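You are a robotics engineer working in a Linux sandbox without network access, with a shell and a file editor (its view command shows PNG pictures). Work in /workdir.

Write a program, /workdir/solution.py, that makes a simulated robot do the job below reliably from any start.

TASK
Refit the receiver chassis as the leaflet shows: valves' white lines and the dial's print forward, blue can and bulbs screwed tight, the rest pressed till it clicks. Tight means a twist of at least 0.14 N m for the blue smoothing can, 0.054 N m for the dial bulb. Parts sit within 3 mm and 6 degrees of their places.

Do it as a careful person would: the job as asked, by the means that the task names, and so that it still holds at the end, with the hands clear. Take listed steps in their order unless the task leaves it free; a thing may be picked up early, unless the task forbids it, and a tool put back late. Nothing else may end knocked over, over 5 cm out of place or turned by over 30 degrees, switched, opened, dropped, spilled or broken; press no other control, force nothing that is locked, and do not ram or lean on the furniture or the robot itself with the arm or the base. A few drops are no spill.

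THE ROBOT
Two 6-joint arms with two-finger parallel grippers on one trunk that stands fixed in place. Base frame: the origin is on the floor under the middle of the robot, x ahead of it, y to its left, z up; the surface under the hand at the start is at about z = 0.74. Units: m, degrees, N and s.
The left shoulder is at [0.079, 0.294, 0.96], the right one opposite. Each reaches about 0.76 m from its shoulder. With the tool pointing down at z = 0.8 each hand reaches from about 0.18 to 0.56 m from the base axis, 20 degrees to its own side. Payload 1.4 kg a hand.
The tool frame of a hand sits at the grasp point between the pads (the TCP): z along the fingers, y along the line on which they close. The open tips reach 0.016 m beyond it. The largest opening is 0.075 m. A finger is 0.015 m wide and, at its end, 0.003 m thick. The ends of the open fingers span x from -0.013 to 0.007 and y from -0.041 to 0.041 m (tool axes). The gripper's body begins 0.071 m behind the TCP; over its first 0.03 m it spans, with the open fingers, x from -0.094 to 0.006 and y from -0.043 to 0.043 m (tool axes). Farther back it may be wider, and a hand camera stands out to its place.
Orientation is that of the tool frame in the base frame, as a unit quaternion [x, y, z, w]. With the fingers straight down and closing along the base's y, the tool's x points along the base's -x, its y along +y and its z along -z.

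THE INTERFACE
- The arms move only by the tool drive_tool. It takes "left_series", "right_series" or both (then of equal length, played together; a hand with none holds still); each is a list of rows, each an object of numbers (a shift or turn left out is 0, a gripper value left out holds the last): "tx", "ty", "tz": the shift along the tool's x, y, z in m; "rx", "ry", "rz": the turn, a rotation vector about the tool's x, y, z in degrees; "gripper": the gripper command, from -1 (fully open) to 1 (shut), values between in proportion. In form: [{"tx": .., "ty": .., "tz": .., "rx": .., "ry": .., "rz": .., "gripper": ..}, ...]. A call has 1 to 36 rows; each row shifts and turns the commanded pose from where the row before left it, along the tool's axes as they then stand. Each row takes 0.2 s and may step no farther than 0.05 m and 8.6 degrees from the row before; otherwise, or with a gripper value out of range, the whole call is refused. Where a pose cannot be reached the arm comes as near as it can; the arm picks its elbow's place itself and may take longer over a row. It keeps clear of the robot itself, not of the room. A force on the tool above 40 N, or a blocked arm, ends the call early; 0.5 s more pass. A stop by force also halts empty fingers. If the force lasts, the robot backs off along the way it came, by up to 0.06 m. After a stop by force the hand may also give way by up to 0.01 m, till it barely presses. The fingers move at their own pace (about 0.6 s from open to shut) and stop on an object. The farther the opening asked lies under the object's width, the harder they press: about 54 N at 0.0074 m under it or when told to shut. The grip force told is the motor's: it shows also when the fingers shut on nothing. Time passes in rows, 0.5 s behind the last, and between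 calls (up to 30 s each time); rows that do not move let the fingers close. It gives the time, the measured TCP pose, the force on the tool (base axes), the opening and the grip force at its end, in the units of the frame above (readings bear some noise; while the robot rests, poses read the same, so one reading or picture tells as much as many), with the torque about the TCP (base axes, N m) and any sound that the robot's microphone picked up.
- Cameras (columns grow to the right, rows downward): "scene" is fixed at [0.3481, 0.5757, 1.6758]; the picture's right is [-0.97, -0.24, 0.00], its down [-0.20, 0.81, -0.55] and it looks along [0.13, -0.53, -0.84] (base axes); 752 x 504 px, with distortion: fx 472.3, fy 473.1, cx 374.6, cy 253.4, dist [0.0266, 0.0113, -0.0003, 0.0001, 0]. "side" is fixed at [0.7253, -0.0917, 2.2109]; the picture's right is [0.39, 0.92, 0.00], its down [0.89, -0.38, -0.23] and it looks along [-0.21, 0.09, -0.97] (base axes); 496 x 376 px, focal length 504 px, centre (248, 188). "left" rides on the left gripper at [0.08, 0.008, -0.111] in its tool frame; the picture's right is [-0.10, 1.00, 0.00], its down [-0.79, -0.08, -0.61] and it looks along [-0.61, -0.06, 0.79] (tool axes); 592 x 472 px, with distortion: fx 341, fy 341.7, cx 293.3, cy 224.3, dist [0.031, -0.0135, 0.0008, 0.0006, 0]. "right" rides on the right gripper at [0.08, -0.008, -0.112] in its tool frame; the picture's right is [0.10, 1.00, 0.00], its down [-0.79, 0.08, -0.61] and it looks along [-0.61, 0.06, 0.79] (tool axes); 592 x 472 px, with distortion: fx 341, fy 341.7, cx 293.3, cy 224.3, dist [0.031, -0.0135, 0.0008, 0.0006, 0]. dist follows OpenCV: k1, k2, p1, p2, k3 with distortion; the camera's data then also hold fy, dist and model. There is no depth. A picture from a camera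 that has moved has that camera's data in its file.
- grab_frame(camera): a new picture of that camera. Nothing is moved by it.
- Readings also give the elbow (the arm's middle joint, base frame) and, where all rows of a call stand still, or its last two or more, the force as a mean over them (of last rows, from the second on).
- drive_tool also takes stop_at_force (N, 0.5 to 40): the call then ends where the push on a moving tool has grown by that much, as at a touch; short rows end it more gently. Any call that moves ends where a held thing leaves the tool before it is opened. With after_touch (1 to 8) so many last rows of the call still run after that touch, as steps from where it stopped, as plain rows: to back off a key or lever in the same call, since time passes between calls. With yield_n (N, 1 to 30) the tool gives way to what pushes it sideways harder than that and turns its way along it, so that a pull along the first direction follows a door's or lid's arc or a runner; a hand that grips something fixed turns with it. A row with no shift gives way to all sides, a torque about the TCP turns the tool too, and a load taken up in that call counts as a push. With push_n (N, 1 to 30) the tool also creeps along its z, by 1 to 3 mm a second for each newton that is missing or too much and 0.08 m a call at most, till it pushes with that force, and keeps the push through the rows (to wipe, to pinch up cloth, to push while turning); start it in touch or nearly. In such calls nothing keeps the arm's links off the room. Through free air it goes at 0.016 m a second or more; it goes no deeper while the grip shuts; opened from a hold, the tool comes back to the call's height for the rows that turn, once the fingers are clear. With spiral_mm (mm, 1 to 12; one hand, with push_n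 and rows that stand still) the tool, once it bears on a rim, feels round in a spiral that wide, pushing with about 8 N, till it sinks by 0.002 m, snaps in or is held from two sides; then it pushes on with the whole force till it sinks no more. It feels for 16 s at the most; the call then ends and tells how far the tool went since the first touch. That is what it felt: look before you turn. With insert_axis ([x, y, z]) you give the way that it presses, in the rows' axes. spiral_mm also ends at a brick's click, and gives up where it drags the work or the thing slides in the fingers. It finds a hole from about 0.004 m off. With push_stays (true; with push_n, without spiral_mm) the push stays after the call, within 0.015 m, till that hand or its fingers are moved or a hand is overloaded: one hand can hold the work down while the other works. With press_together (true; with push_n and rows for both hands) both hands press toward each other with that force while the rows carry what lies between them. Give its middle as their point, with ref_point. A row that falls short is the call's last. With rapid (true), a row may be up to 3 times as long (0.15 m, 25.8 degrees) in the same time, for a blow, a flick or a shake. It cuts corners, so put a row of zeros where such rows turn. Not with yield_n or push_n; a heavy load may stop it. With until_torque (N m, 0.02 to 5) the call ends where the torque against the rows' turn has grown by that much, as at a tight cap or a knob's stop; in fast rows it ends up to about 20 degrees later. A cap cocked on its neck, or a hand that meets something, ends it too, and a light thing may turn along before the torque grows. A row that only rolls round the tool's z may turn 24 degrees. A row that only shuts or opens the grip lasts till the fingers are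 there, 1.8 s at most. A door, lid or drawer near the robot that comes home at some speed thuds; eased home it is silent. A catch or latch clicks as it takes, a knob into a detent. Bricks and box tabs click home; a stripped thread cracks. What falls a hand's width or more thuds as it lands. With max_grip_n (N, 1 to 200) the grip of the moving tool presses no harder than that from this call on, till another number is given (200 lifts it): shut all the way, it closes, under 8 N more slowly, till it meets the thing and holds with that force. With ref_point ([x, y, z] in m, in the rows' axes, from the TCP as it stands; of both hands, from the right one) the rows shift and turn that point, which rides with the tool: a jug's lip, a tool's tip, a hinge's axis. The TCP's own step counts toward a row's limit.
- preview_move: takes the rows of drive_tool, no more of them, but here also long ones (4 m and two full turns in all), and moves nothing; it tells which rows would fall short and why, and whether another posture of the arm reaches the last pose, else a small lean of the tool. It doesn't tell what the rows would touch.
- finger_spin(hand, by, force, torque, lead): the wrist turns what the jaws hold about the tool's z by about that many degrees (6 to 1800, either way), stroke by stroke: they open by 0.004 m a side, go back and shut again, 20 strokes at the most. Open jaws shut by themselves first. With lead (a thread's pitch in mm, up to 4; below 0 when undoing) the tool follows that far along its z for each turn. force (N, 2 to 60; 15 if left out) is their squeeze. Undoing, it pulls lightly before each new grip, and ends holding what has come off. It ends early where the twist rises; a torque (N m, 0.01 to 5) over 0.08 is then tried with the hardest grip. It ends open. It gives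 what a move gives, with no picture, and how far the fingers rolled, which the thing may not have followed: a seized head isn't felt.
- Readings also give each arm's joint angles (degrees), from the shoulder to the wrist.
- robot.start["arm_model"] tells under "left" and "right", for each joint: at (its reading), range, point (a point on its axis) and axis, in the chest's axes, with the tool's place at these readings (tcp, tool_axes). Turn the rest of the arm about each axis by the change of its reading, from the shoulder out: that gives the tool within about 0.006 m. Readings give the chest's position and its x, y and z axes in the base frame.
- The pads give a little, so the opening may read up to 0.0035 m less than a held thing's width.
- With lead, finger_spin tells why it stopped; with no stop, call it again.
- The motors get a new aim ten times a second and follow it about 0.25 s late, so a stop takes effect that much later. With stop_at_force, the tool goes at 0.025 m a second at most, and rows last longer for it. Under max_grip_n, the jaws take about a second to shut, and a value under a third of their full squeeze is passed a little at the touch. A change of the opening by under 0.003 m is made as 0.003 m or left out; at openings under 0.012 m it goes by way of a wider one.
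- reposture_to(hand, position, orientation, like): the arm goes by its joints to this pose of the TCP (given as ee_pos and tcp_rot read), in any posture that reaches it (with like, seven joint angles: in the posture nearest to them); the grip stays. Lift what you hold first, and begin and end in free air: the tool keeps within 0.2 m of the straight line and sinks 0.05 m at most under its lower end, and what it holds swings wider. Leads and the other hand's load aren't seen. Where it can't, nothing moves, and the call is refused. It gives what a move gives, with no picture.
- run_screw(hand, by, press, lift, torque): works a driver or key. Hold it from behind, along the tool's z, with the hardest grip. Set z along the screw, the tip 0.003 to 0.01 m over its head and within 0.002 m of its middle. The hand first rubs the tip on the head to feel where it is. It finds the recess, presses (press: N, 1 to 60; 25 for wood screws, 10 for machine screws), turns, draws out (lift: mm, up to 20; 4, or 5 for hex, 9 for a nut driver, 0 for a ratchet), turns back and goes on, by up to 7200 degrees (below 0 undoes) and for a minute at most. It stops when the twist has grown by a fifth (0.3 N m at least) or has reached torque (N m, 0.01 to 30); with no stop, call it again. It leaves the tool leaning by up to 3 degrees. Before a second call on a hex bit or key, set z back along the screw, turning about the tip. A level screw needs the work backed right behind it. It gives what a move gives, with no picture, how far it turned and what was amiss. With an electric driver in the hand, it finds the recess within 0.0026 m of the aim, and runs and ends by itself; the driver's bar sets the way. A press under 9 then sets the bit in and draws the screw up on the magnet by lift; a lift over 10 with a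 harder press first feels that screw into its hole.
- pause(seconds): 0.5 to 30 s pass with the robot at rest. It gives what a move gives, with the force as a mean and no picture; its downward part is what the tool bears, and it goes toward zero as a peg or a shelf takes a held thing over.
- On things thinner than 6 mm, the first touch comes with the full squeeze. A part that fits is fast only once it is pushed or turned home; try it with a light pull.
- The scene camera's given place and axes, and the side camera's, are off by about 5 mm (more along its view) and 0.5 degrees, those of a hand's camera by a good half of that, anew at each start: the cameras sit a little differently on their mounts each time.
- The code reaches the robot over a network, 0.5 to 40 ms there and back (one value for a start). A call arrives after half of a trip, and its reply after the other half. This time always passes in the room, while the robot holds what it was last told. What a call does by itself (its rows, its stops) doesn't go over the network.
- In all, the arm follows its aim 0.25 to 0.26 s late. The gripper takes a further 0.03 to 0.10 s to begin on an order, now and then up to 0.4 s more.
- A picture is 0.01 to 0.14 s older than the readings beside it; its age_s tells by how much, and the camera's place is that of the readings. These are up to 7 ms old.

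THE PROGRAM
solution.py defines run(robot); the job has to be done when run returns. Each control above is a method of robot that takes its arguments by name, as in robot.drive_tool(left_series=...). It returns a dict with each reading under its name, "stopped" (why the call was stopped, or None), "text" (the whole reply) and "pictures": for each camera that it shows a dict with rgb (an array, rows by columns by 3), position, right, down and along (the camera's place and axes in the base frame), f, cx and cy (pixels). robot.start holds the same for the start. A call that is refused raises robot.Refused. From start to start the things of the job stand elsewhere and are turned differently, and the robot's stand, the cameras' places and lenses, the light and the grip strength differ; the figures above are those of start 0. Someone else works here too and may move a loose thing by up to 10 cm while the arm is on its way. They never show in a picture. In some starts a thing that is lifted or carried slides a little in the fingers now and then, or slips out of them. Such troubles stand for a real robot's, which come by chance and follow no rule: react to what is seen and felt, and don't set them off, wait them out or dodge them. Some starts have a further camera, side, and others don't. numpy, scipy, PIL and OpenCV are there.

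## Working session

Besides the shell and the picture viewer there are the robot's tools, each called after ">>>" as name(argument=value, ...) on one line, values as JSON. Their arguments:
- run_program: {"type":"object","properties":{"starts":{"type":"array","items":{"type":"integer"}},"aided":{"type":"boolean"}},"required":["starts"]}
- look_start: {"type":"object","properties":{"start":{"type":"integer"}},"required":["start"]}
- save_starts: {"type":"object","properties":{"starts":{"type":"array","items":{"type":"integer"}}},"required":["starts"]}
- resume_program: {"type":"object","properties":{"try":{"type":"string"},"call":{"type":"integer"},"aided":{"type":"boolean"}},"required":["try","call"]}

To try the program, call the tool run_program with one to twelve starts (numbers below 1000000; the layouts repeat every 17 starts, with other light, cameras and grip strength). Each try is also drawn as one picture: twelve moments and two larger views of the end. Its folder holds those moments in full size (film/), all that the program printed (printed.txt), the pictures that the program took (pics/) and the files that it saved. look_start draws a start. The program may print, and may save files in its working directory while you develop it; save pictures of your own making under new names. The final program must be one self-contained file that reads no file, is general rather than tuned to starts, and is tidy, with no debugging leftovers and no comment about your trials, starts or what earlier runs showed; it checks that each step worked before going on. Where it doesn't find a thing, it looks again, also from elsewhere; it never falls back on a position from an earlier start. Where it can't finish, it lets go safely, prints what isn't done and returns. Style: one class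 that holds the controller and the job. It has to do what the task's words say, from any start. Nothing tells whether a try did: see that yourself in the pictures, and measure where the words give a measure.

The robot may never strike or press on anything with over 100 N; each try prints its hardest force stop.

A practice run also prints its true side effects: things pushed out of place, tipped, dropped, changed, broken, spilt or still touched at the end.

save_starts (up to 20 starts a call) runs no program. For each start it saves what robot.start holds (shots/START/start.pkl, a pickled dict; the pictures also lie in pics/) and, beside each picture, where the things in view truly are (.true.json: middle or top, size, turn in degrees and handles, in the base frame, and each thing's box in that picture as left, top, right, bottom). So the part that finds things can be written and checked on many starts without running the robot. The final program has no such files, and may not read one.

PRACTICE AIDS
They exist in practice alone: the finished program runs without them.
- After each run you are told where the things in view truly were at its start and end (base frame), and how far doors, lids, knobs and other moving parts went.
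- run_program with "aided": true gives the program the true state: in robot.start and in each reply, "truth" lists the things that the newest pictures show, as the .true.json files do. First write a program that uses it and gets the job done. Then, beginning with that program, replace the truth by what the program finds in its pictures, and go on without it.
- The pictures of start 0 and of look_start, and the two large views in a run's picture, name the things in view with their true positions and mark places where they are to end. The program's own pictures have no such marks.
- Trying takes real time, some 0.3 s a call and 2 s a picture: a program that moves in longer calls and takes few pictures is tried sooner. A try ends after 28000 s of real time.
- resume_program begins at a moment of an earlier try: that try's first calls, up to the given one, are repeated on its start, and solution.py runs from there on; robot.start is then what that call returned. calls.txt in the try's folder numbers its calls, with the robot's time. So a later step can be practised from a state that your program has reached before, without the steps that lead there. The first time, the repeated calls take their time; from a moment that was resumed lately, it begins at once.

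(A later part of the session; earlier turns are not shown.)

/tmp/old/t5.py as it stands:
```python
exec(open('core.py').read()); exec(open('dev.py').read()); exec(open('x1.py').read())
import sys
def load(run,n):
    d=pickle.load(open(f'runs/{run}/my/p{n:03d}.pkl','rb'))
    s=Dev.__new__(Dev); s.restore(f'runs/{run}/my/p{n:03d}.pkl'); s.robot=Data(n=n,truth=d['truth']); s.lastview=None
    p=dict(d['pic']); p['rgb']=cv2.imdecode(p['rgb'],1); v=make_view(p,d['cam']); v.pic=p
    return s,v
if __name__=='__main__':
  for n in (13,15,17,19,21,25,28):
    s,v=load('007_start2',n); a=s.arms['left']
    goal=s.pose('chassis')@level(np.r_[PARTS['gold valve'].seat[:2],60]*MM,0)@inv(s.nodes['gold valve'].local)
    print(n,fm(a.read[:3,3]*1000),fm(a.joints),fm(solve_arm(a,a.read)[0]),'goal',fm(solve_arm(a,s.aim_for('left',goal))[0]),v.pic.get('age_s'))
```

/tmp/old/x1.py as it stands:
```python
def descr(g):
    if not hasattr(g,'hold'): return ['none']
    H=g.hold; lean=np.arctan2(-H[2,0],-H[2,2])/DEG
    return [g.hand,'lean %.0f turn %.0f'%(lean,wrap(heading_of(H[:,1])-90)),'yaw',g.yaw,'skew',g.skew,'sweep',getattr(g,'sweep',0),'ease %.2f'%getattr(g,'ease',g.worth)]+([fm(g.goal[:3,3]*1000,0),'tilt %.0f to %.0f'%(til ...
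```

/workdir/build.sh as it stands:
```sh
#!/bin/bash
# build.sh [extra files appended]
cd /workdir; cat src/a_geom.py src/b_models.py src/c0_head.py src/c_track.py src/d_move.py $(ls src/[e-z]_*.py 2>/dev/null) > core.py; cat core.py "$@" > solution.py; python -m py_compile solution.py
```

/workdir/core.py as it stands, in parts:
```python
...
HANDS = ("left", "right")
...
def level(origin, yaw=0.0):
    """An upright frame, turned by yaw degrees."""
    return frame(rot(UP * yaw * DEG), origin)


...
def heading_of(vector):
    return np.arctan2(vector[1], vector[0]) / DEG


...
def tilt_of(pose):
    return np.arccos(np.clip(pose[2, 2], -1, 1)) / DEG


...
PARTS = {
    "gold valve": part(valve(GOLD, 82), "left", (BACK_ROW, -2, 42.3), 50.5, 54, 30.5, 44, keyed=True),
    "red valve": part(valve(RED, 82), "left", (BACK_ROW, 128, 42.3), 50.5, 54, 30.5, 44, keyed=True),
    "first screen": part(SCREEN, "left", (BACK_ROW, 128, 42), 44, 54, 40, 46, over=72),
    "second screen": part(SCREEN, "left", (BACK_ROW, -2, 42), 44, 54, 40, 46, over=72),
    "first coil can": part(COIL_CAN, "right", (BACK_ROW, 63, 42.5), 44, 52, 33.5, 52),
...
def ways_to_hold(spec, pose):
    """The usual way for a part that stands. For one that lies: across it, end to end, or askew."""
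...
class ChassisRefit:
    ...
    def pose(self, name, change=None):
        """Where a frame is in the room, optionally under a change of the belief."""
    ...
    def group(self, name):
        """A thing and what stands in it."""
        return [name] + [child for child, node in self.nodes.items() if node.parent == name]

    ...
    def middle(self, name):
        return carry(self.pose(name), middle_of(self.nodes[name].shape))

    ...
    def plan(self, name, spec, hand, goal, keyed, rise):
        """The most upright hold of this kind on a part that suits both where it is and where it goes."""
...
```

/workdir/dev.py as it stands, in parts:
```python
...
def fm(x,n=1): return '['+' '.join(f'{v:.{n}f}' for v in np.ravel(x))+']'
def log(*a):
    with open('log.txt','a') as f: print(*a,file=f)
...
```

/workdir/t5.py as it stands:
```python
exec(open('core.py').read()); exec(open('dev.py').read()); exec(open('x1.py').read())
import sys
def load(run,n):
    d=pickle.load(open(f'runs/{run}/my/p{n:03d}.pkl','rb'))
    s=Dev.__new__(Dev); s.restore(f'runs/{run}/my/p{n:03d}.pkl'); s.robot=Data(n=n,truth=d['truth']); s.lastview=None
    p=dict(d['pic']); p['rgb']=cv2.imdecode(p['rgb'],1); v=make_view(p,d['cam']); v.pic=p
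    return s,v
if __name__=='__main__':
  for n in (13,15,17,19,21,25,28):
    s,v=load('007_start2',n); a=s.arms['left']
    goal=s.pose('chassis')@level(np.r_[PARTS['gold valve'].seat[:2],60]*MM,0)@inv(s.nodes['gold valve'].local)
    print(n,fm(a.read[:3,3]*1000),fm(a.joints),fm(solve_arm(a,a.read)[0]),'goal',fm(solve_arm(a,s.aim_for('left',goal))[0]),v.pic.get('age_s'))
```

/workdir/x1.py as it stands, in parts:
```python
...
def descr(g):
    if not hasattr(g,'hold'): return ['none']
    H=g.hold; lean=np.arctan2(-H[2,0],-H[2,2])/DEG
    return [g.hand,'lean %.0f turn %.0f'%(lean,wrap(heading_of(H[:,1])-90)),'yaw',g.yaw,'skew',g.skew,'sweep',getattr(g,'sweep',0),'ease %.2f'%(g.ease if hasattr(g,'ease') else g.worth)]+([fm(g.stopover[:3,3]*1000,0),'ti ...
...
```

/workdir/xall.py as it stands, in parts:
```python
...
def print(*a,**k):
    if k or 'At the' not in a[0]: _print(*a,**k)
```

```bash
cd /workdir; cat ev.sh ev3.sh sec.sh; awk '/=== fetch blue can/{f=1} /=== fetch tuning/{f=0} f' runs/049_start218/log.txt | grep "===\|PLAN\|TROUBLE\|PINNED\|true \|STOP\|LEFT" | cut -c1-190 | head -70
```

```text
#!/bin/bash
# ev.sh run : the events of a log
awk '/^(PLAN|INJECT|PINNED|TROUBLE|LEFT|LINE|STOP)/{print n": "$0; if($1=="PINNED")p=1; next} /^   true/&&p{print; p=0} /^[0-9]+ [0-9]+s/{n=$1;p=0}' /workdir/runs/$1/log.txt | sed -E 's/foot.top \[[^]]*\] //; s/\| believed.*//; s/^   true [a-z ]*/   T /; s/(solution\.)?(Trouble|Halted): the//; s/hand out of reach, approached as far as the arm can//; s/ skew 0 sweep 0//' | cut -c1-${2:-130}
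#!/bin/bash
./ev.sh $1 200 | grep -v "LINE" | sed -E 's/<run_path>\. //; s/ yaw -?[0-9.]+//g; s/PINNED \[[^]]*\]/PIN/; s/^[0-9]+: (PLAN)/\1/; s/PLAN .* (fitting|changing|turning) (l|r)[a-z]*/\1 \2/; s/ lies where.*/ CANNOT/; s/^ +//; s/ ease / /; s/ lean / /' | grep -v "is not in the fingers" | cut -c1-90 | awk '/INJECT|TROUBLE/{p=1} p{printf "%s;",$0} /LEFT|FAILED/{if(p)print ""; p=0}'; echo
#!/bin/bash
# sec.sh run "from pattern" "to pattern" [width] : part of a log, compact
f=$(ls -d /workdir/runs/$1)/log.txt
awk -v a="$2" -v b="$3" '$0~a{p=1} p{print} p&&$0~b{exit}' $f | grep -v "^   fit p" | sed -E 's/^([0-9]+) [0-9]+s ([lr] [0-9]+) \[[^]]*\] err/\1 \2/; s/foot.top \[[^]]*\] //; s/believed //; s/^   true [a-z ]*/   T /; s/^ +/ /; s/-0\.0+([] ])/0\1/g; s/([[ -])0\./\1./g; s/(yaw -?[0-9]+)\.[0-9]/\1/g' | cut -c1-${4:-170}
=== fetch blue can (call 227)
PLAN blue can fitting right lean 15 turn 0 yaw 15.0 skew 0 sweep 0 ease 0.98
   true blue can [463 -301 807] foot/top [0.772, 0.843] yaw -2.0 tilt 1 | believed [473.5 -301.6 807.5] yaw -1.3 tilt 1.0 
=== enter blue can (call 237)
STOP stopped in row 5 (right hand): the held thing left the tool; the commanded pose is now the measured one
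TROUBLE <run_path>.Trouble: the blue can is not in the fingers
=== draw_back (call 239)
=== fetch blue can (call 245)
=== hunt blue can (call 245)
PINNED [513 -308 776] 0.47 [516 -308 770] t85/-8
   true blue can [506 -307 770] foot/top [0.751, 0.789] yaw -8.0 tilt 90 | believed [516.7 -307.8 768.0] yaw -6.7 tilt 89.0 
PLAN blue can fitting right lean 90 turn 15 yaw -37.5 skew 0 sweep 0 ease -0.09
PLAN blue can changing right lean 100 turn 8 yaw -7.5 skew 0 sweep 0 ease 0.99 [295 -74 756] tilt 90 to 44
   true blue can [503 -306 795] foot/top [0.776, 0.814] yaw -7.0 tilt 90 | believed [513.4 -307.0 794.3] yaw -173.3 tilt 91.3 
=== set_down blue can (call 262)
STOP stopped in row 9 (right hand): the held thing left the tool; the commanded pose is now the measured one
TROUBLE <run_path>.Trouble: the blue can is not in the fingers
=== draw_back (call 264)
=== fetch blue can (call 270)
=== hunt blue can (call 270)
PINNED [529 -190 761] 0.52 [525 -190 757] t90/7
   true blue can [516 -188 756] foot/top [0.737, 0.776] yaw 186.0 tilt 90 | believed [524.7 -194.4 756.9] yaw -174.0 tilt 91.8 
PLAN blue can fitting left lean 100 turn -68 yaw 52.5 skew 0 sweep 0 ease -0.59
PLAN blue can changing right lean 90 turn 0 yaw 30.0 skew 0 sweep 0 ease 0.88 [295 -74 756] tilt 90 to 44
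TROUBLE <run_path>.Trouble: the blue can is not where it was
=== draw_back (call 282)
=== fetch blue can (call 288)
=== hunt blue can (call 288)
PINNED [530 -187 761] 0.50 [525 -188 757] t90/7
   true blue can [516 -186 756] foot/top [0.738, 0.774] yaw 186.0 tilt 90 | believed [525.3 -186.6 756.5] yaw 6.3 tilt 88.5 
PLAN blue can fitting right lean 90 turn 0 yaw -22.5 skew 0 sweep 0 ease -0.52
PLAN blue can changing right lean 100 turn 22 yaw -22.5 skew 0 sweep 0 ease 0.99 [295 -74 756] tilt 90 to 44
   true blue can [515 -185 784] foot/top [0.765, 0.803] yaw 187.0 tilt 90 | believed [524.5 -185.0 781.4] yaw 6.1 tilt 85.7 
=== set_down blue can (call 311)
   true blue can [310 -47 797] foot/top [0.775, 0.819] yaw 225.0 tilt 95 | believed [318.6 -49.3 798.5] yaw -57.0 tilt 94.7 
   true blue can [310 -49 766] foot/top [0.746, 0.785] yaw 224.0 tilt 91 | believed [317.6 -51.1 767.1] yaw -47.5 tilt 90.6 
   true blue can [312 -47 759] foot/top [0.74, 0.778] yaw 224.0 tilt 90 | believed [319.7 -49.5 760.0] yaw -45.9 tilt 89.8 
=== hunt blue can (call 321)
PINNED [320 -48 761] 0.71 [321 -49 756] t87/44
   true blue can [313 -46 756] foot/top [0.737, 0.775] yaw 223.0 tilt 90 | believed [320.9 -48.8 756.5] yaw 49.2 tilt 88.9 
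PLAN blue can fitting right lean 80 turn 8 yaw 7.5 skew 0 sweep 0 ease 1.00
   true blue can [314 -44 782] foot/top [0.763, 0.801] yaw 225.0 tilt 90 | believed [321.1 -47.7 783.4] yaw 48.9 tilt 89.4 
=== enter blue can (call 344)
   true blue can [527 -129 841] foot/top [0.805, 0.878] yaw 179.0 tilt 5 | believed [534.9 -131.3 841.5] yaw 7.9 tilt 4.4 
   true blue can [534 -127 833] foot/top [0.797, 0.868] yaw 179.0 tilt 1 | believed [540.9 -129.0 832.6] yaw 7.9 tilt 0.4 
   true blue can [534 -127 833] foot/top [0.798, 0.869] yaw 179.0 tilt 0 | believed [541.6 -128.9 833.5] yaw 7.8 tilt 0.1 
   true blue can [534 -127 823] foot/top [0.788, 0.858] yaw 179.0 tilt 0 | believed [541.6 -129.3 822.7] yaw 7.6 tilt 0.2 
LEFT blue can 
   true blue can [534 -127 823] foot/top [0.788, 0.858] yaw 179.0 tilt 0 | believed [541.9 -129.3 822.7] yaw 7.9 tilt 0.3 
=== screw blue can (call 356)
PLAN blue can turning right lean 25 turn 90 yaw 0 skew 0 sweep 90.0 ease 0.55
LEFT blue can 
   true blue can [534 -127 818] foot/top [0.783, 0.853] yaw 179.0 tilt 0 | believed [542.2 -129.3 818.3] yaw 0.3 tilt 0.2 
```

```bash
cd /workdir && cat > xw.py <<'E'
def ORDER(): return ['gold valve','red valve','black valve','grey valve']
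WHAT=ORDER
E
./build.sh dev.py x1.py xall.py xw.py && python -c "import runpy; print('run' in runpy.run_path('solution.py'))"
```

```text
True
```

>>> run_program(starts=[102,104,106,108,110,112,116,118], aided=true)

```text
start 102: the program ran to its end; ended at 1544 s after 567 calls; force stops 0; side effects: none; picture: runs/050_start102/film.png
truly, at the start (base frame, m): receiver chassis middle [0.605, -0.013, 0.784], turned -91.0 degrees; black dial glass middle [0.596, -0.407, 0.774], turned -157.0 degrees; red valve middle [0.475, 0.218, 0.787], turned -72.0 degrees; gold valve middle [0.411, 0.226, 0.787], turned -132.0 degrees; grey valve middle [0.483, 0.284, 0.783], turned -87.0 degrees; glass valve middle [0.547, 0.276, 0.792], turned -112.0 degrees; black valve middle [0.538, 0.21, 0.789], turned -57.0 degrees; cream tuning drum middle [0.42, 0.292, 0.758], turned -97.0 degrees; copper coil can middle [0.632, -0.223, 0.779], turned -87.0 degrees; silver valve screen middle [0.423, 0.385, 0.771], turned -58.0 degrees; copper coil can middle [0.636, -0.289, 0.779], turned -87.0 degrees; silver valve screen middle [0.669, 0.343, 0.771], turned -74.0 degrees; blue smoothing can middle [0.572, -0.293, 0.781], turned -87.0 degrees; green voltage plug middle [0.568, -0.227, 0.758], turned -87.0 degrees; dial bulb middle [0.505, -0.231, 0.761], turned -87.0 degrees; dial bulb middle [0.508, -0.297, 0.761], turned -87.0 degrees
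truly, at the end (base frame, m): receiver chassis middle [0.605, -0.013, 0.784], turned -91.0 degrees; black dial glass middle [0.596, -0.407, 0.774], turned -157.0 degrees; red valve middle [0.675, 0.113, 0.823], turned -91.0 degrees; gold valve middle [0.672, -0.017, 0.823], turned -91.0 degrees; grey valve middle [0.606, 0.049, 0.819], turned -92.0 degrees; glass valve middle [0.594, 0.269, 0.764], turned -89.0 degrees; black valve middle [0.603, -0.079, 0.825], turned -92.0 degrees; cream tuning drum middle [0.419, 0.292, 0.758], turned -97.0 degrees; copper coil can middle [0.632, -0.223, 0.779], turned -87.0 degrees; silver valve screen middle [0.423, 0.385, 0.771], turned -58.0 degrees; copper coil can middle [0.636, -0.289, 0.779], turned -87.0 degrees; silver valve screen middle [0.669, 0.343, 0.771], turned -74.0 degrees; blue smoothing can middle [0.572, -0.293, 0.781], turned -87.0 degrees; green voltage plug middle [0.568, -0.227, 0.758], turned -87.0 degrees; dial bulb middle [0.505, -0.231, 0.761], turned -87.0 degrees; dial bulb middle [0.508, -0.297, 0.761], turned -87.0 degrees

start 104: the program ran to its end; ended at 2536 s after 896 calls; force stops 0; side effects: none; picture: runs/050_start104/film.png
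truly, at the start (base frame, m): receiver chassis middle [0.528, -0.003, 0.784], turned -87.0 degrees; black dial glass middle [0.461, -0.401, 0.774], turned -154.0 degrees; red valve middle [0.543, 0.222, 0.787], turned -64.0 degrees; gold valve middle [0.479, 0.221, 0.787], turned -124.0 degrees; grey valve middle [0.541, 0.288, 0.783], turned -79.0 degrees; glass valve middle [0.605, 0.289, 0.792], turned -104.0 degrees; black valve middle [0.607, 0.223, 0.789], turned -49.0 degrees; cream tuning drum middle [0.477, 0.287, 0.758], turned -89.0 degrees; copper coil can middle [0.562, -0.226, 0.779], turned -91.0 degrees; silver valve screen middle [0.453, 0.362, 0.771], turned -93.0 degrees; copper coil can middle [0.561, -0.292, 0.779], turned -91.0 degrees; silver valve screen middle [0.703, 0.371, 0.771], turned -78.0 degrees; blue smoothing can middle [0.497, -0.291, 0.781], turned -91.0 degrees; green voltage plug middle [0.498, -0.225, 0.758], turned -91.0 degrees; dial bulb middle [0.434, -0.223, 0.761], turned -91.0 degrees; dial bulb middle [0.433, -0.289, 0.761], turned -91.0 degrees
truly, at the end (base frame, m): receiver chassis middle [0.528, -0.003, 0.784], turned -87.0 degrees; black dial glass middle [0.461, -0.401, 0.774], turned -154.0 degrees; red valve middle [0.316, 0.049, 0.754], turned -136.0 degrees; gold valve middle [0.596, -0.002, 0.823], turned -87.0 degrees; grey valve middle [0.541, 0.288, 0.783], turned -79.0 degrees; glass valve middle [0.605, 0.289, 0.792], turned -104.0 degrees; black valve middle [0.654, 0.222, 0.763], turned -114.0 degrees; cream tuning drum middle [0.477, 0.288, 0.758], turned -89.0 degrees; copper coil can middle [0.562, -0.226, 0.779], turned -91.0 degrees; silver valve screen middle [0.453, 0.362, 0.771],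 turned -93.0 degrees; copper coil can middle [0.561, -0.292, 0.779], turned -91.0 degrees; silver valve screen middle [0.703, 0.371, 0.771], turned -78.0 degrees; blue smoothing can middle [0.497, -0.291, 0.781], turned -91.0 degrees; green voltage plug middle [0.498, -0.225, 0.758], turned -91.0 degrees; dial bulb middle [0.434, -0.223, 0.761], turned -91.0 degrees; dial bulb middle [0.433, -0.289, 0.761], turned -91.0 degrees

start 106: the program ran to its end; ended at 1139 s after 416 calls; force stops 1, the hardest at 40 N; side effects: none; picture: runs/050_start106/film.png
truly, at the start (base frame, m): receiver chassis middle [0.532, 0.009, 0.784], turned -89.0 degrees; black dial glass middle [0.522, -0.401, 0.774], turned -149.0 degrees; red valve middle [0.518, 0.227, 0.787], turned -67.0 degrees; gold valve middle [0.454, 0.228, 0.787], turned -127.0 degrees; grey valve middle [0.52, 0.292, 0.783], turned -82.0 degrees; glass valve middle [0.584, 0.291, 0.792], turned -107.0 degrees; black valve middle [0.582, 0.225, 0.789], turned -52.0 degrees; cream tuning drum middle [0.457, 0.294, 0.758], turned -92.0 degrees; copper coil can middle [0.594, -0.228, 0.779], turned -102.0 degrees; silver valve screen middle [0.495, 0.378, 0.771], turned -117.0 degrees; copper coil can middle [0.58, -0.293, 0.779], turned -102.0 degrees; silver valve screen middle [0.698, 0.261, 0.771], turned -55.0 degrees; blue smoothing can middle [0.518, -0.28, 0.781], turned -102.0 degrees; green voltage plug middle [0.531, -0.215, 0.758], turned -102.0 degrees; dial bulb middle [0.468, -0.202, 0.761], turned -102.0 degrees; dial bulb middle [0.455, -0.267, 0.761], turned -102.0 degrees
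truly, at the end (base frame, m): receiver chassis middle [0.532, 0.009, 0.784], turned -89.0 degrees; black dial glass middle [0.522, -0.401, 0.774], turned -149.0 degrees; red valve middle [0.599, 0.138, 0.823], turned -90.0 degrees; gold valve middle [0.6, 0.008, 0.823], turned -89.0 degrees; grey valve middle [0.531, 0.071, 0.819], turned -89.0 degrees; glass valve middle [0.584, 0.291, 0.792], turned -108.0 degrees; black valve middle [0.533, -0.057, 0.825], turned -89.0 degrees; cream tuning drum middle [0.456, 0.295, 0.758], turned -92.0 degrees; copper coil can middle [0.594, -0.228, 0.779], turned -102.0 degrees; silver valve screen middle [0.495, 0.378, 0.771], turned -117.0 degrees; copper coil can middle [0.58, -0.293, 0.779], turned -102.0 degrees; silver valve screen middle [0.698, 0.261, 0.771], turned -55.0 degrees; blue smoothing can middle [0.518, -0.28, 0.781], turned -102.0 degrees; green voltage plug middle [0.531, -0.215, 0.758], turned -102.0 degrees; dial bulb middle [0.468, -0.202, 0.761], turned -102.0 degrees; dial bulb middle [0.455, -0.267, 0.761], turned -102.0 degrees

start 108: the program ran to its end; ended at 1356 s after 482 calls; force stops 0; side effects: none; picture: runs/050_start108/film.png
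truly, at the start (base frame, m): receiver chassis middle [0.546, -0.01, 0.784], turned -94.0 degrees; black dial glass middle [0.509, -0.412, 0.774], turned -157.0 degrees; red valve middle [0.497, 0.224, 0.787], turned -68.0 degrees; gold valve middle [0.433, 0.227, 0.787], turned -128.0 degrees; grey valve middle [0.501, 0.29, 0.783], turned -83.0 degrees; glass valve middle [0.565, 0.286, 0.792], turned -108.0 degrees; black valve middle [0.561, 0.22, 0.789], turned -53.0 degrees; cream tuning drum middle [0.437, 0.293, 0.758], turned -93.0 degrees; copper coil can middle [0.601, -0.239, 0.779], turned -95.0 degrees; silver valve screen middle [0.474, 0.403, 0.771], turned -58.0 degrees; copper coil can middle [0.595, -0.304, 0.779], turned -95.0 degrees; silver valve screen middle [0.555, 0.359, 0.771], turned -81.0 degrees; blue smoothing can middle [0.531, -0.299, 0.781], turned -95.0 degrees; green voltage plug middle [0.537, -0.233, 0.758], turned -95.0 degrees; dial bulb middle [0.473, -0.228, 0.761], turned -95.0 degrees; dial bulb middle [0.468, -0.294, 0.761], turned -95.0 degrees
truly, at the end (base frame, m): receiver chassis middle [0.546, -0.01, 0.784], turned -94.0 degrees; black dial glass middle [0.509, -0.412, 0.774], turned -157.0 degrees; red valve middle [0.623, 0.113, 0.823], turned -94.0 degrees; gold valve middle [0.614, -0.016, 0.823], turned -94.0 degrees; grey valve middle [0.55, 0.052, 0.819], turned -94.0 degrees; glass valve middle [0.564, 0.286, 0.792], turned -108.0 degrees; black valve middle [0.542, -0.076, 0.825], turned -94.0 degrees; cream tuning drum middle [0.436, 0.293, 0.758], turned -93.0 degrees; copper coil can middle [0.601, -0.239, 0.779], turned -95.0 degrees; silver valve screen middle [0.474, 0.403, 0.771], turned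 -58.0 degrees; copper coil can middle [0.595, -0.304, 0.779], turned -95.0 degrees; silver valve screen middle [0.555, 0.359, 0.771], turned -81.0 degrees; blue smoothing can middle [0.531, -0.299, 0.781], turned -95.0 degrees; green voltage plug middle [0.537, -0.233, 0.758], turned -95.0 degrees; dial bulb middle [0.473, -0.228, 0.761], turned -95.0 degrees; dial bulb middle [0.468, -0.294, 0.761], turned -95.0 degrees

start 110: the program ran to its end; ended at 1674 s after 591 calls; force stops 0; side effects: none; picture: runs/050_start110/film.png
truly, at the start (base frame, m): receiver chassis middle [0.616, 0.008, 0.784], turned -92.0 degrees; black dial glass middle [0.476, -0.393, 0.774], turned -162.0 degrees; red valve middle [0.56, 0.234, 0.787], turned -62.0 degrees; gold valve middle [0.496, 0.23, 0.787], turned -122.0 degrees; grey valve middle [0.556, 0.3, 0.783], turned -77.0 degrees; glass valve middle [0.62, 0.303, 0.792], turned -102.0 degrees; black valve middle [0.624, 0.237, 0.789], turned -47.0 degrees; cream tuning drum middle [0.492, 0.296, 0.758], turned -87.0 degrees; copper coil can middle [0.587, -0.223, 0.779], turned -90.0 degrees; silver valve screen middle [0.52, 0.382, 0.771], turned -88.0 degrees; copper coil can middle [0.588, -0.289, 0.779], turned -90.0 degrees; silver valve screen middle [0.696, 0.362, 0.771], turned -100.0 degrees; blue smoothing can middle [0.524, -0.289, 0.781], turned -90.0 degrees; green voltage plug middle [0.523, -0.223, 0.758], turned -90.0 degrees; dial bulb middle [0.459, -0.224, 0.761], turned -90.0 degrees; dial bulb middle [0.46, -0.29, 0.761], turned -90.0 degrees
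truly, at the end (base frame, m): receiver chassis middle [0.616, 0.008, 0.784], turned -92.0 degrees; black dial glass middle [0.476, -0.393, 0.774], turned -162.0 degrees; red valve middle [0.687, 0.134, 0.823], turned -92.0 degrees; gold valve middle [0.683, 0.004, 0.823], turned -92.0 degrees; grey valve middle [0.618, 0.07, 0.819], turned -91.0 degrees; glass valve middle [0.67, 0.305, 0.764], turned -83.0 degrees; black valve middle [0.614, -0.058, 0.825], turned -92.0 degrees; cream tuning drum middle [0.492, 0.296, 0.758], turned -87.0 degrees; copper coil can middle [0.587, -0.223, 0.779], turned -90.0 degrees; silver valve screen middle [0.518, 0.384, 0.771], turned -89.0 degrees; copper coil can middle [0.588, -0.289, 0.779], turned -90.0 degrees; silver valve screen middle [0.696, 0.362, 0.771], turned -100.0 degrees; blue smoothing can middle [0.524, -0.289, 0.781], turned -90.0 degrees; green voltage plug middle [0.523, -0.223, 0.758], turned -90.0 degrees; dial bulb middle [0.459, -0.224, 0.761], turned -90.0 degrees; dial bulb middle [0.46, -0.29, 0.761], turned -90.0 degrees

start 112: the program ran to its end; ended at 1417 s after 543 calls; force stops 0; side effects: none; picture: runs/050_start112/film.png
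truly, at the start (base frame, m): receiver chassis middle [0.609, 0.003, 0.784], turned -83.0 degrees; black dial glass middle [0.503, -0.406, 0.774], turned -167.0 degrees; red valve middle [0.552, 0.234, 0.787], turned -60.0 degrees; gold valve middle [0.488, 0.228, 0.787], turned -120.0 degrees; grey valve middle [0.545, 0.3, 0.783], turned -75.0 degrees; glass valve middle [0.609, 0.306, 0.792], turned -100.0 degrees; black valve middle [0.615, 0.24, 0.789], turned -45.0 degrees; cream tuning drum middle [0.482, 0.294, 0.758], turned -85.0 degrees; copper coil can middle [0.592, -0.217, 0.779], turned -89.0 degrees; silver valve screen middle [0.435, 0.403, 0.771], turned -89.0 degrees; copper coil can middle [0.593, -0.283, 0.779], turned -89.0 degrees; silver valve screen middle [0.563, 0.394, 0.771], turned -91.0 degrees; blue smoothing can middle [0.529, -0.284, 0.781], turned -89.0 degrees; green voltage plug middle [0.528, -0.218, 0.758], turned -89.0 degrees; dial bulb middle [0.464, -0.22, 0.761], turned -89.0 degrees; dial bulb middle [0.465, -0.286, 0.761], turned -89.0 degrees
truly, at the end (base frame, m): receiver chassis middle [0.609, 0.003, 0.784], turned -83.0 degrees; black dial glass middle [0.503, -0.406, 0.774], turned -167.0 degrees; red valve middle [0.661, 0.138, 0.823], turned -84.0 degrees; gold valve middle [0.676, 0.009, 0.823], turned -83.0 degrees; grey valve middle [0.602, 0.064, 0.819], turned -84.0 degrees; glass valve middle [0.664, 0.311, 0.762], turned -80.0 degrees; black valve middle [0.617, -0.062, 0.825], turned -83.0 degrees; cream tuning drum middle [0.481, 0.294, 0.758], turned -85.0 degrees; copper coil can middle [0.592, -0.217, 0.779], turned -89.0 degrees; silver valve screen middle [0.435, 0.403, 0.771], turned -89.0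 degrees; copper coil can middle [0.593, -0.283, 0.779], turned -89.0 degrees; silver valve screen middle [0.563, 0.394, 0.771], turned -91.0 degrees; blue smoothing can middle [0.529, -0.284, 0.781], turned -89.0 degrees; green voltage plug middle [0.528, -0.218, 0.758], turned -89.0 degrees; dial bulb middle [0.464, -0.22, 0.761], turned -89.0 degrees; dial bulb middle [0.465, -0.286, 0.761], turned -89.0 degrees

start 116: the program ran to its end; ended at 942 s after 346 calls; force stops 0; side effects: none; picture: runs/050_start116/film.png
truly, at the start (base frame, m): receiver chassis middle [0.534, 0.003, 0.784], turned -90.0 degrees; black dial glass middle [0.527, -0.386, 0.774], turned -161.0 degrees; red valve middle [0.576, 0.23, 0.787], turned -72.0 degrees; gold valve middle [0.512, 0.238, 0.787], turned -132.0 degrees; grey valve middle [0.584, 0.296, 0.783], turned -87.0 degrees; glass valve middle [0.647, 0.288, 0.792], turned -112.0 degrees; black valve middle [0.639, 0.222, 0.789], turned -57.0 degrees; cream tuning drum middle [0.52, 0.304, 0.758], turned -97.0 degrees; copper coil can middle [0.531, -0.238, 0.779], turned -92.0 degrees; silver valve screen middle [0.422, 0.292, 0.771], turned -71.0 degrees; copper coil can middle [0.529, -0.304, 0.779], turned -92.0 degrees; silver valve screen middle [0.709, 0.397, 0.771], turned -75.0 degrees; blue smoothing can middle [0.465, -0.302, 0.781], turned -92.0 degrees; green voltage plug middle [0.467, -0.236, 0.758], turned -92.0 degrees; dial bulb middle [0.403, -0.234, 0.761], turned -92.0 degrees; dial bulb middle [0.401, -0.3, 0.761], turned -92.0 degrees
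truly, at the end (base frame, m): receiver chassis middle [0.534, 0.003, 0.784], turned -90.0 degrees; black dial glass middle [0.527, -0.386, 0.774], turned -161.0 degrees; red valve middle [0.602, 0.131, 0.823], turned -90.0 degrees; gold valve middle [0.602, 0.001, 0.823], turned -91.0 degrees; grey valve middle [0.534, 0.065, 0.819], turned -90.0 degrees; glass valve middle [0.646, 0.288, 0.792], turned -112.0 degrees; black valve middle [0.534, -0.063, 0.825], turned -89.0 degrees; cream tuning drum middle [0.519, 0.304, 0.758], turned -97.0 degrees; copper coil can middle [0.531, -0.238, 0.779], turned -92.0 degrees; silver valve screen middle [0.422, 0.292, 0.771], turned -71.0 degrees; copper coil can middle [0.529, -0.304, 0.779], turned -92.0 degrees; silver valve screen middle [0.709, 0.397, 0.771], turned -75.0 degrees; blue smoothing can middle [0.465, -0.302, 0.781], turned -92.0 degrees; green voltage plug middle [0.467, -0.236, 0.758], turned -92.0 degrees; dial bulb middle [0.403, -0.234, 0.761], turned -92.0 degrees; dial bulb middle [0.401, -0.3, 0.761], turned -92.0 degrees

start 118: the program ran to its end; ended at 1549 s after 565 calls; force stops 0; side effects: none; picture: runs/050_start118/film.png
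truly, at the start (base frame, m): receiver chassis middle [0.559, 0.005, 0.784], turned -90.0 degrees; black dial glass middle [0.613, -0.404, 0.774], turned -154.0 degrees; red valve middle [0.493, 0.227, 0.787], turned -63.0 degrees; gold valve middle [0.429, 0.224, 0.787], turned -123.0 degrees; grey valve middle [0.49, 0.293, 0.783], turned -78.0 degrees; glass valve middle [0.554, 0.295, 0.792], turned -103.0 degrees; black valve middle [0.557, 0.229, 0.789], turned -48.0 degrees; cream tuning drum middle [0.426, 0.29, 0.758], turned -88.0 degrees; copper coil can middle [0.536, -0.221, 0.779], turned -88.0 degrees; silver valve screen middle [0.425, 0.381, 0.771], turned -105.0 degrees; copper coil can middle [0.538, -0.287, 0.779], turned -88.0 degrees; silver valve screen middle [0.626, 0.404, 0.771], turned -59.0 degrees; blue smoothing can middle [0.474, -0.289, 0.781], turned -88.0 degrees; green voltage plug middle [0.472, -0.223, 0.758], turned -88.0 degrees; dial bulb middle [0.408, -0.225, 0.761], turned -88.0 degrees; dial bulb middle [0.41, -0.291, 0.761], turned -88.0 degrees
truly, at the end (base frame, m): receiver chassis middle [0.559, 0.005, 0.784], turned -90.0 degrees; black dial glass middle [0.613, -0.404, 0.774], turned -154.0 degrees; red valve middle [0.627, 0.133, 0.823], turned -90.0 degrees; gold valve middle [0.627, 0.003, 0.823], turned -91.0 degrees; grey valve middle [0.559, 0.067, 0.819], turned -90.0 degrees; glass valve middle [0.604, 0.297, 0.764], turned -83.0 degrees; black valve middle [0.559, -0.061, 0.825], turned -90.0 degrees; cream tuning drum middle [0.426, 0.29, 0.758], turned -88.0 degrees; copper coil can middle [0.536, -0.221, 0.779], turned -88.0 degrees; silver valve screen middle [0.425, 0.381, 0.771], turned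 -105.0 degrees; copper coil can middle [0.538, -0.287, 0.779], turned -88.0 degrees; silver valve screen middle [0.626, 0.404, 0.771], turned -59.0 degrees; blue smoothing can middle [0.474, -0.289, 0.781], turned -88.0 degrees; green voltage plug middle [0.472, -0.223, 0.758], turned -88.0 degrees; dial bulb middle [0.408, -0.225, 0.761], turned -88.0 degrees; dial bulb middle [0.41, -0.291, 0.761], turned -88.0 degrees
```

```bash
cd /workdir; cp final_046.py solution.py; ./ev3.sh 050_start104 | cut -c1-5200
```

```text
29: INJECT gold valve [482 219 806];47: PIN 0.38 [480 221 788] t0/0;T [478 222 787] tilt 0 ;fitting l 40 turn -15 0.96;74: LEFT gold valve snap;
85: INJECT red valve [544 221 800];103: PIN 0.46 [581 223 770] t95/16;T [577 226 770] tilt 95 ;changing l 140 turn 0 0.83 [291 78 755] tilt 90 to -44;131: PIN 0.49 [318 45 756] t94/-43;T [316 46 754] tilt 93 ;changing l 80 turn 8 1.00 [291 78 755] tilt 90 to -44;158: PIN 0.50 [319 48 755] t95/-44;T [317 49 754] tilt 93 ;changing l 80 turn 8 1.00 [291 78 755] tilt 90 to -44;187: PIN 0.46 [321 51 754] t96/-44;T [319 52 754] tilt 95 ;changing l 80 turn 8 1.00 [291 78 755] tilt 90 to -44;216: PIN 0.47 [319 48 754] t95/-44;T [316 50 754] tilt 95 ;changing l 80 turn 8 1.00 [291 78 755] tilt 90 to -44;243: PIN 0.46 [319 48 755] t95/-44;T [316 49 754] tilt 95 ;changing l 80 turn 8 1.00 [291 78 755] tilt 90 to -44;262: TROUBLE red valve cannot be brought into a fitting hold;279: PIN 0.47 [319 50 754] t95/-44;T [316 52 754] tilt 95 ;changing l 80 turn 8 1.00 [291 78 755] tilt 90 to -44;308: PIN 0.47 [320 48 754] t95/-44;T [317 49 754] tilt 95 ;changing l 80 turn 8 1.00 [291 78 755] tilt 90 to -44;335: PIN 0.47 [320 48 755] t93/-44;T [317 50 754] tilt 95 ;changing l 80 turn 8 1.00 [291 78 755] tilt 90 to -44;362: PIN 0.46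 [319 48 754] t96/-44;T [316 49 754] tilt 95 ;changing l 80 turn 8 1.00 [291 78 755] tilt 90 to -44;389: PIN 0.47 [319 47 755] t95/-44;T [316 49 754] tilt 95 ;changing l 80 turn 8 1.00 [291 78 755] tilt 90 to -44;418: PIN 0.46 [320 48 755] t93/-44;T [318 50 754] tilt 95 ;changing l 80 turn 0 1.00 [291 78 755] tilt 90 to -44;441: TROUBLE red valve cannot be brought into a fitting hold;458: PIN 0.47 [320 50 755] t95/-46;T [317 52 754] tilt 95 ;changing l 80 turn 0 1.00 [291 78 755] tilt 90 to -44;468: STOP stopped in row 7 (left hand): the held thing left the tool; the commanded pose i;486: PIN 0.46 [317 55 755] t94/-40;T [314 56 754] tilt 95 ;changing l 80 turn 8 1.00 [291 78 755] tilt 90 to -44;513: PIN 0.46 [319 47 755] t93/-44;T [316 49 754] tilt 95 ;changing l 80 turn 0 1.00 [291 78 755] tilt 90 to -44;544: PIN 0.46 [322 49 755] t94/-45;T [319 50 754] tilt 95 ;changing l 80 turn 0 1.00 [291 78 755] tilt 90 to -44;573: PIN 0.48 [321 50 754] t95/-44;T [317 51 754] tilt 95 ;changing l 80 turn 8 1.00 [291 78 755] tilt 90 to -44;604: PIN 0.47 [322 49 754] t95/-44;T [319 49 754] tilt 95 ;changing l 80 turn 8 1.00 [291 78 755] tilt 90 to -44;631: PIN 0.46 [319 46 754] t96/-44;T [316 48 754] tilt 95 ;changing l 80 turn 8 1.00 [291 78 755] tilt 90 to -44;650: TROUBLE red valve cannot be brought into a fitting hold;667: PIN 0.47 [319 48 754] t95/-44;T [316 50 754] tilt 95 ;changing l 80 turn 8 1.00 [291 78 755] tilt 90 to -44;694: PIN 0.47 [319 48 755] t95/-44;T [317 49 754] tilt 95 ;changing l 80 turn 8 1.00 [291 78 755] tilt 90 to -44;723: PIN 0.47 [320 47 755] t95/-44;T [317 48 754] tilt 95 ;changing l 80 turn 8 1.00 [291 78 755] tilt 90 to -44;754: PIN 0.47 [319 46 756] t96/-44;T [316 47 754] tilt 95 ;changing l 80 turn 0 1.00 [291 78 755] tilt 90 to -44;785: PIN 0.48 [319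 50 755] t94/-45;T [317 51 754] tilt 95 ;changing r 60 turn 15 0.32 [320 50 740] tilt 0 to 0;800: TROUBLE fingers do not get to the red valve;changing l 80 turn 0 1.00 [291 78 755] tilt 90 to -44;836: PIN 0.47 [320 51 754] t96/-44;T [317 52 754] tilt 95 ;changing l 80 turn 8 1.00 [291 78 755] tilt 90 to -44;863: PIN 0.47 [321 48 754] t95/-44;T [317 49 754] tilt 95 ;changing l 80 turn 8 1.00 [291 78 755] tilt 90 to -44;892: PIN 0.46 [320 49 754] t96/-44;T [316 49 754] tilt 95 ;changing l 80 turn 8 1.00 [291 78 755] tilt 90 to -44;
```

```bash
cd /workdir && cat > t55.py <<'E'
# when did a bystander first lie down?
import pickle,glob,sys,re
from t5 import *
for run in sorted(glob.glob(f'runs/{sys.argv[1]}_*')):
    fs=sorted(glob.glob(run+'/my/p*.pkl'),key=lambda f:int(f.split('/p')[-1][:-4])); st={}; out=[]
    for f in fs:
        d=pickle.load(open(f,'rb')); n=int(f.split('/p')[-1][:-4])
        for t in d['truth'] or []:
            if t['name'] in ('glass valve','black valve','grey valve','red valve'):
                if t['tilt']>20 and st.get(t['name'],(0,0))[1]==0: out.append(f"{t['name'][:5]} {st.get(t['name'],(0,))[0]}-{n}"); st[t['name']]=(n,1)
                elif st.get(t['name'],(0,0))[1]==0: st[t['name']]=(n,0)
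    L=open(run+'/log.txt').read().split('\n'); inj=[]; c=0
    for l in L:
        m=re.match(r'(\d+) \d+s',l)
        if m: c=m.group(1)
        if l.startswith('INJECT'): inj.append(l.split()[1]+c)
    print(run[5:],out,inj)
E
python t55.py 050
```

```text
050_start102 ['red v 26-34', 'black 351-359', 'grey  450-457', 'glass 450-457'] ['gold27', 'red213', 'black352', 'grey451']
050_start104 ['red v 84-92', 'black 84-92'] ['gold29', 'red85']
050_start106 ['red v 74-82', 'grey  290-298'] ['gold29', 'red75', 'black247', 'grey291']
050_start108 ['red v 128-136', 'black 128-136', 'grey  393-401'] ['gold27', 'red129', 'black313', 'grey394']
050_start110 ['red v 26-34', 'black 354-362', 'grey  470-477', 'glass 470-477'] ['gold27', 'red297', 'black355', 'grey471']
050_start112 ['red v 128-136', 'black 264-272', 'grey  399-407', 'glass 399-407'] ['gold29', 'red129', 'black265', 'grey400']
050_start116 ['red v 28-36'] ['gold29', 'red203', 'black260', 'grey306']
050_start118 ['red v 26-34', 'black 26-34', 'grey  414-422', 'glass 414-422'] ['gold27', 'red225', 'black355', 'grey415']
```

```bash
cd /workdir && cat > t56.py <<'E'
from t5 import *
import glob
log=lambda *a:0
run='050_start104'; n='red valve'
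ps=sorted(int(p.split('/p')[-1][:-4]) for p in glob.glob(f'runs/{run}/my/p*.pkl')); k=[p for p in ps if p>159][0]
s,v=load(run,k); print(k,fm(s.middle(n)*1000),tilt_of(s.pose(n)),heading_of(s.pose(n)[:,2]),n in s.unread)
ways=ways_to_hold(PARTS[n],s.pose(n))
for w in (ways[0],Data(**{**vars(ways[0]),'grip':56})):
  for h in HANDS:
    print(h,w.grip)
    for x in (.28,.32,.36):
        row=[]
        for y in (.13,.05,-.05,-.12):
            g=s.plan(n,w,h,level((x,y,.74)),False,.03); row.append(' '.join(map(str,descr(g)[1:2]+descr(g)[-1:]))+' tk %.2f'%g.takeable)
        print(x,' | '.join(row))
E
OMP_NUM_THREADS=1 python t56.py
```

```text
161 [319.0 48.0 754.1] 94.03987231571399 -42.75649435678422 True
left 44
0.28 lean 70 turn 0 ease -0.09 tk 1.00 | lean 70 turn 0 ease -0.08 tk 1.00 | lean 70 turn 0 ease -0.06 tk 1.00 | lean 70 turn 0 ease -0.04 tk 1.00
0.32 lean 70 turn 0 ease -0.09 tk 1.00 | lean 70 turn 0 ease -0.07 tk 1.00 | lean 70 turn 0 ease 0.00 tk 1.00 | lean 70 turn 0 ease 0.00 tk 1.00
0.36 lean 70 turn 0 ease -0.07 tk 1.00 | lean 70 turn 0 ease -0.07 tk 1.00 | lean 70 turn 0 ease -0.04 tk 1.00 | lean 70 turn 0 ease -0.04 tk 1.00
right 44
0.28 lean 60 turn 15 ease 0.16 tk 0.91 | lean 60 turn 15 ease 0.16 tk 0.91 | lean 60 turn 15 ease 0.16 tk 0.91 | lean 60 turn 15 ease 0.16 tk 0.91
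0.32 lean 60 turn 15 ease 0.16 tk 0.91 | lean 60 turn 15 ease 0.16 tk 0.91 | lean 60 turn 15 ease 0.16 tk 0.91 | lean 60 turn 15 ease 0.16 tk 0.91
0.36 lean 60 turn 15 ease 0.16 tk 0.91 | lean 60 turn 15 ease 0.16 tk 0.91 | lean 60 turn 15 ease 0.16 tk 0.91 | lean 60 turn 15 ease 0.16 tk 0.91
left 56
0.28 lean 80 turn 8 ease -0.08 tk 1.00 | lean 80 turn 8 ease -0.07 tk 1.00 | lean 80 turn 8 ease -0.07 tk 1.00 | lean 80 turn 8 ease -0.06 tk 1.00
0.32 lean 80 turn 8 ease -0.08 tk 1.00 | lean 80 turn 8 ease -0.07 tk 1.00 | lean 80 turn 8 ease -0.07 tk 1.00 | lean 80 turn 8 ease -0.05 tk 1.00
0.36 lean 80 turn 8 ease -0.07 tk 1.00 | lean 80 turn 8 ease -0.07 tk 1.00 | lean 80 turn 8 ease -0.06 tk 1.00 | lean 80 turn 8 ease -0.04 tk 1.00
right 56
0.28 lean -60 turn -172 ease 0.25 tk 0.91 | lean -60 turn -172 ease 0.25 tk 0.91 | lean -60 turn -172 ease 0.25 tk 0.91 | lean -60 turn -172 ease 0.25 tk 0.91
0.32 lean -60 turn -172 ease 0.25 tk 0.91 | lean -60 turn -172 ease 0.25 tk 0.91 | lean -60 turn -172 ease 0.25 tk 0.91 | lean -60 turn -172 ease 0.25 tk 0.91
0.36 lean 40 turn 75 ease -0.18 tk 0.91 | lean -60 turn -172 ease -0.01 tk 0.91 | lean -60 turn -172 ease 0.25 tk 0.91 | lean -60 turn -172 ease 0.25 tk 0.91
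```

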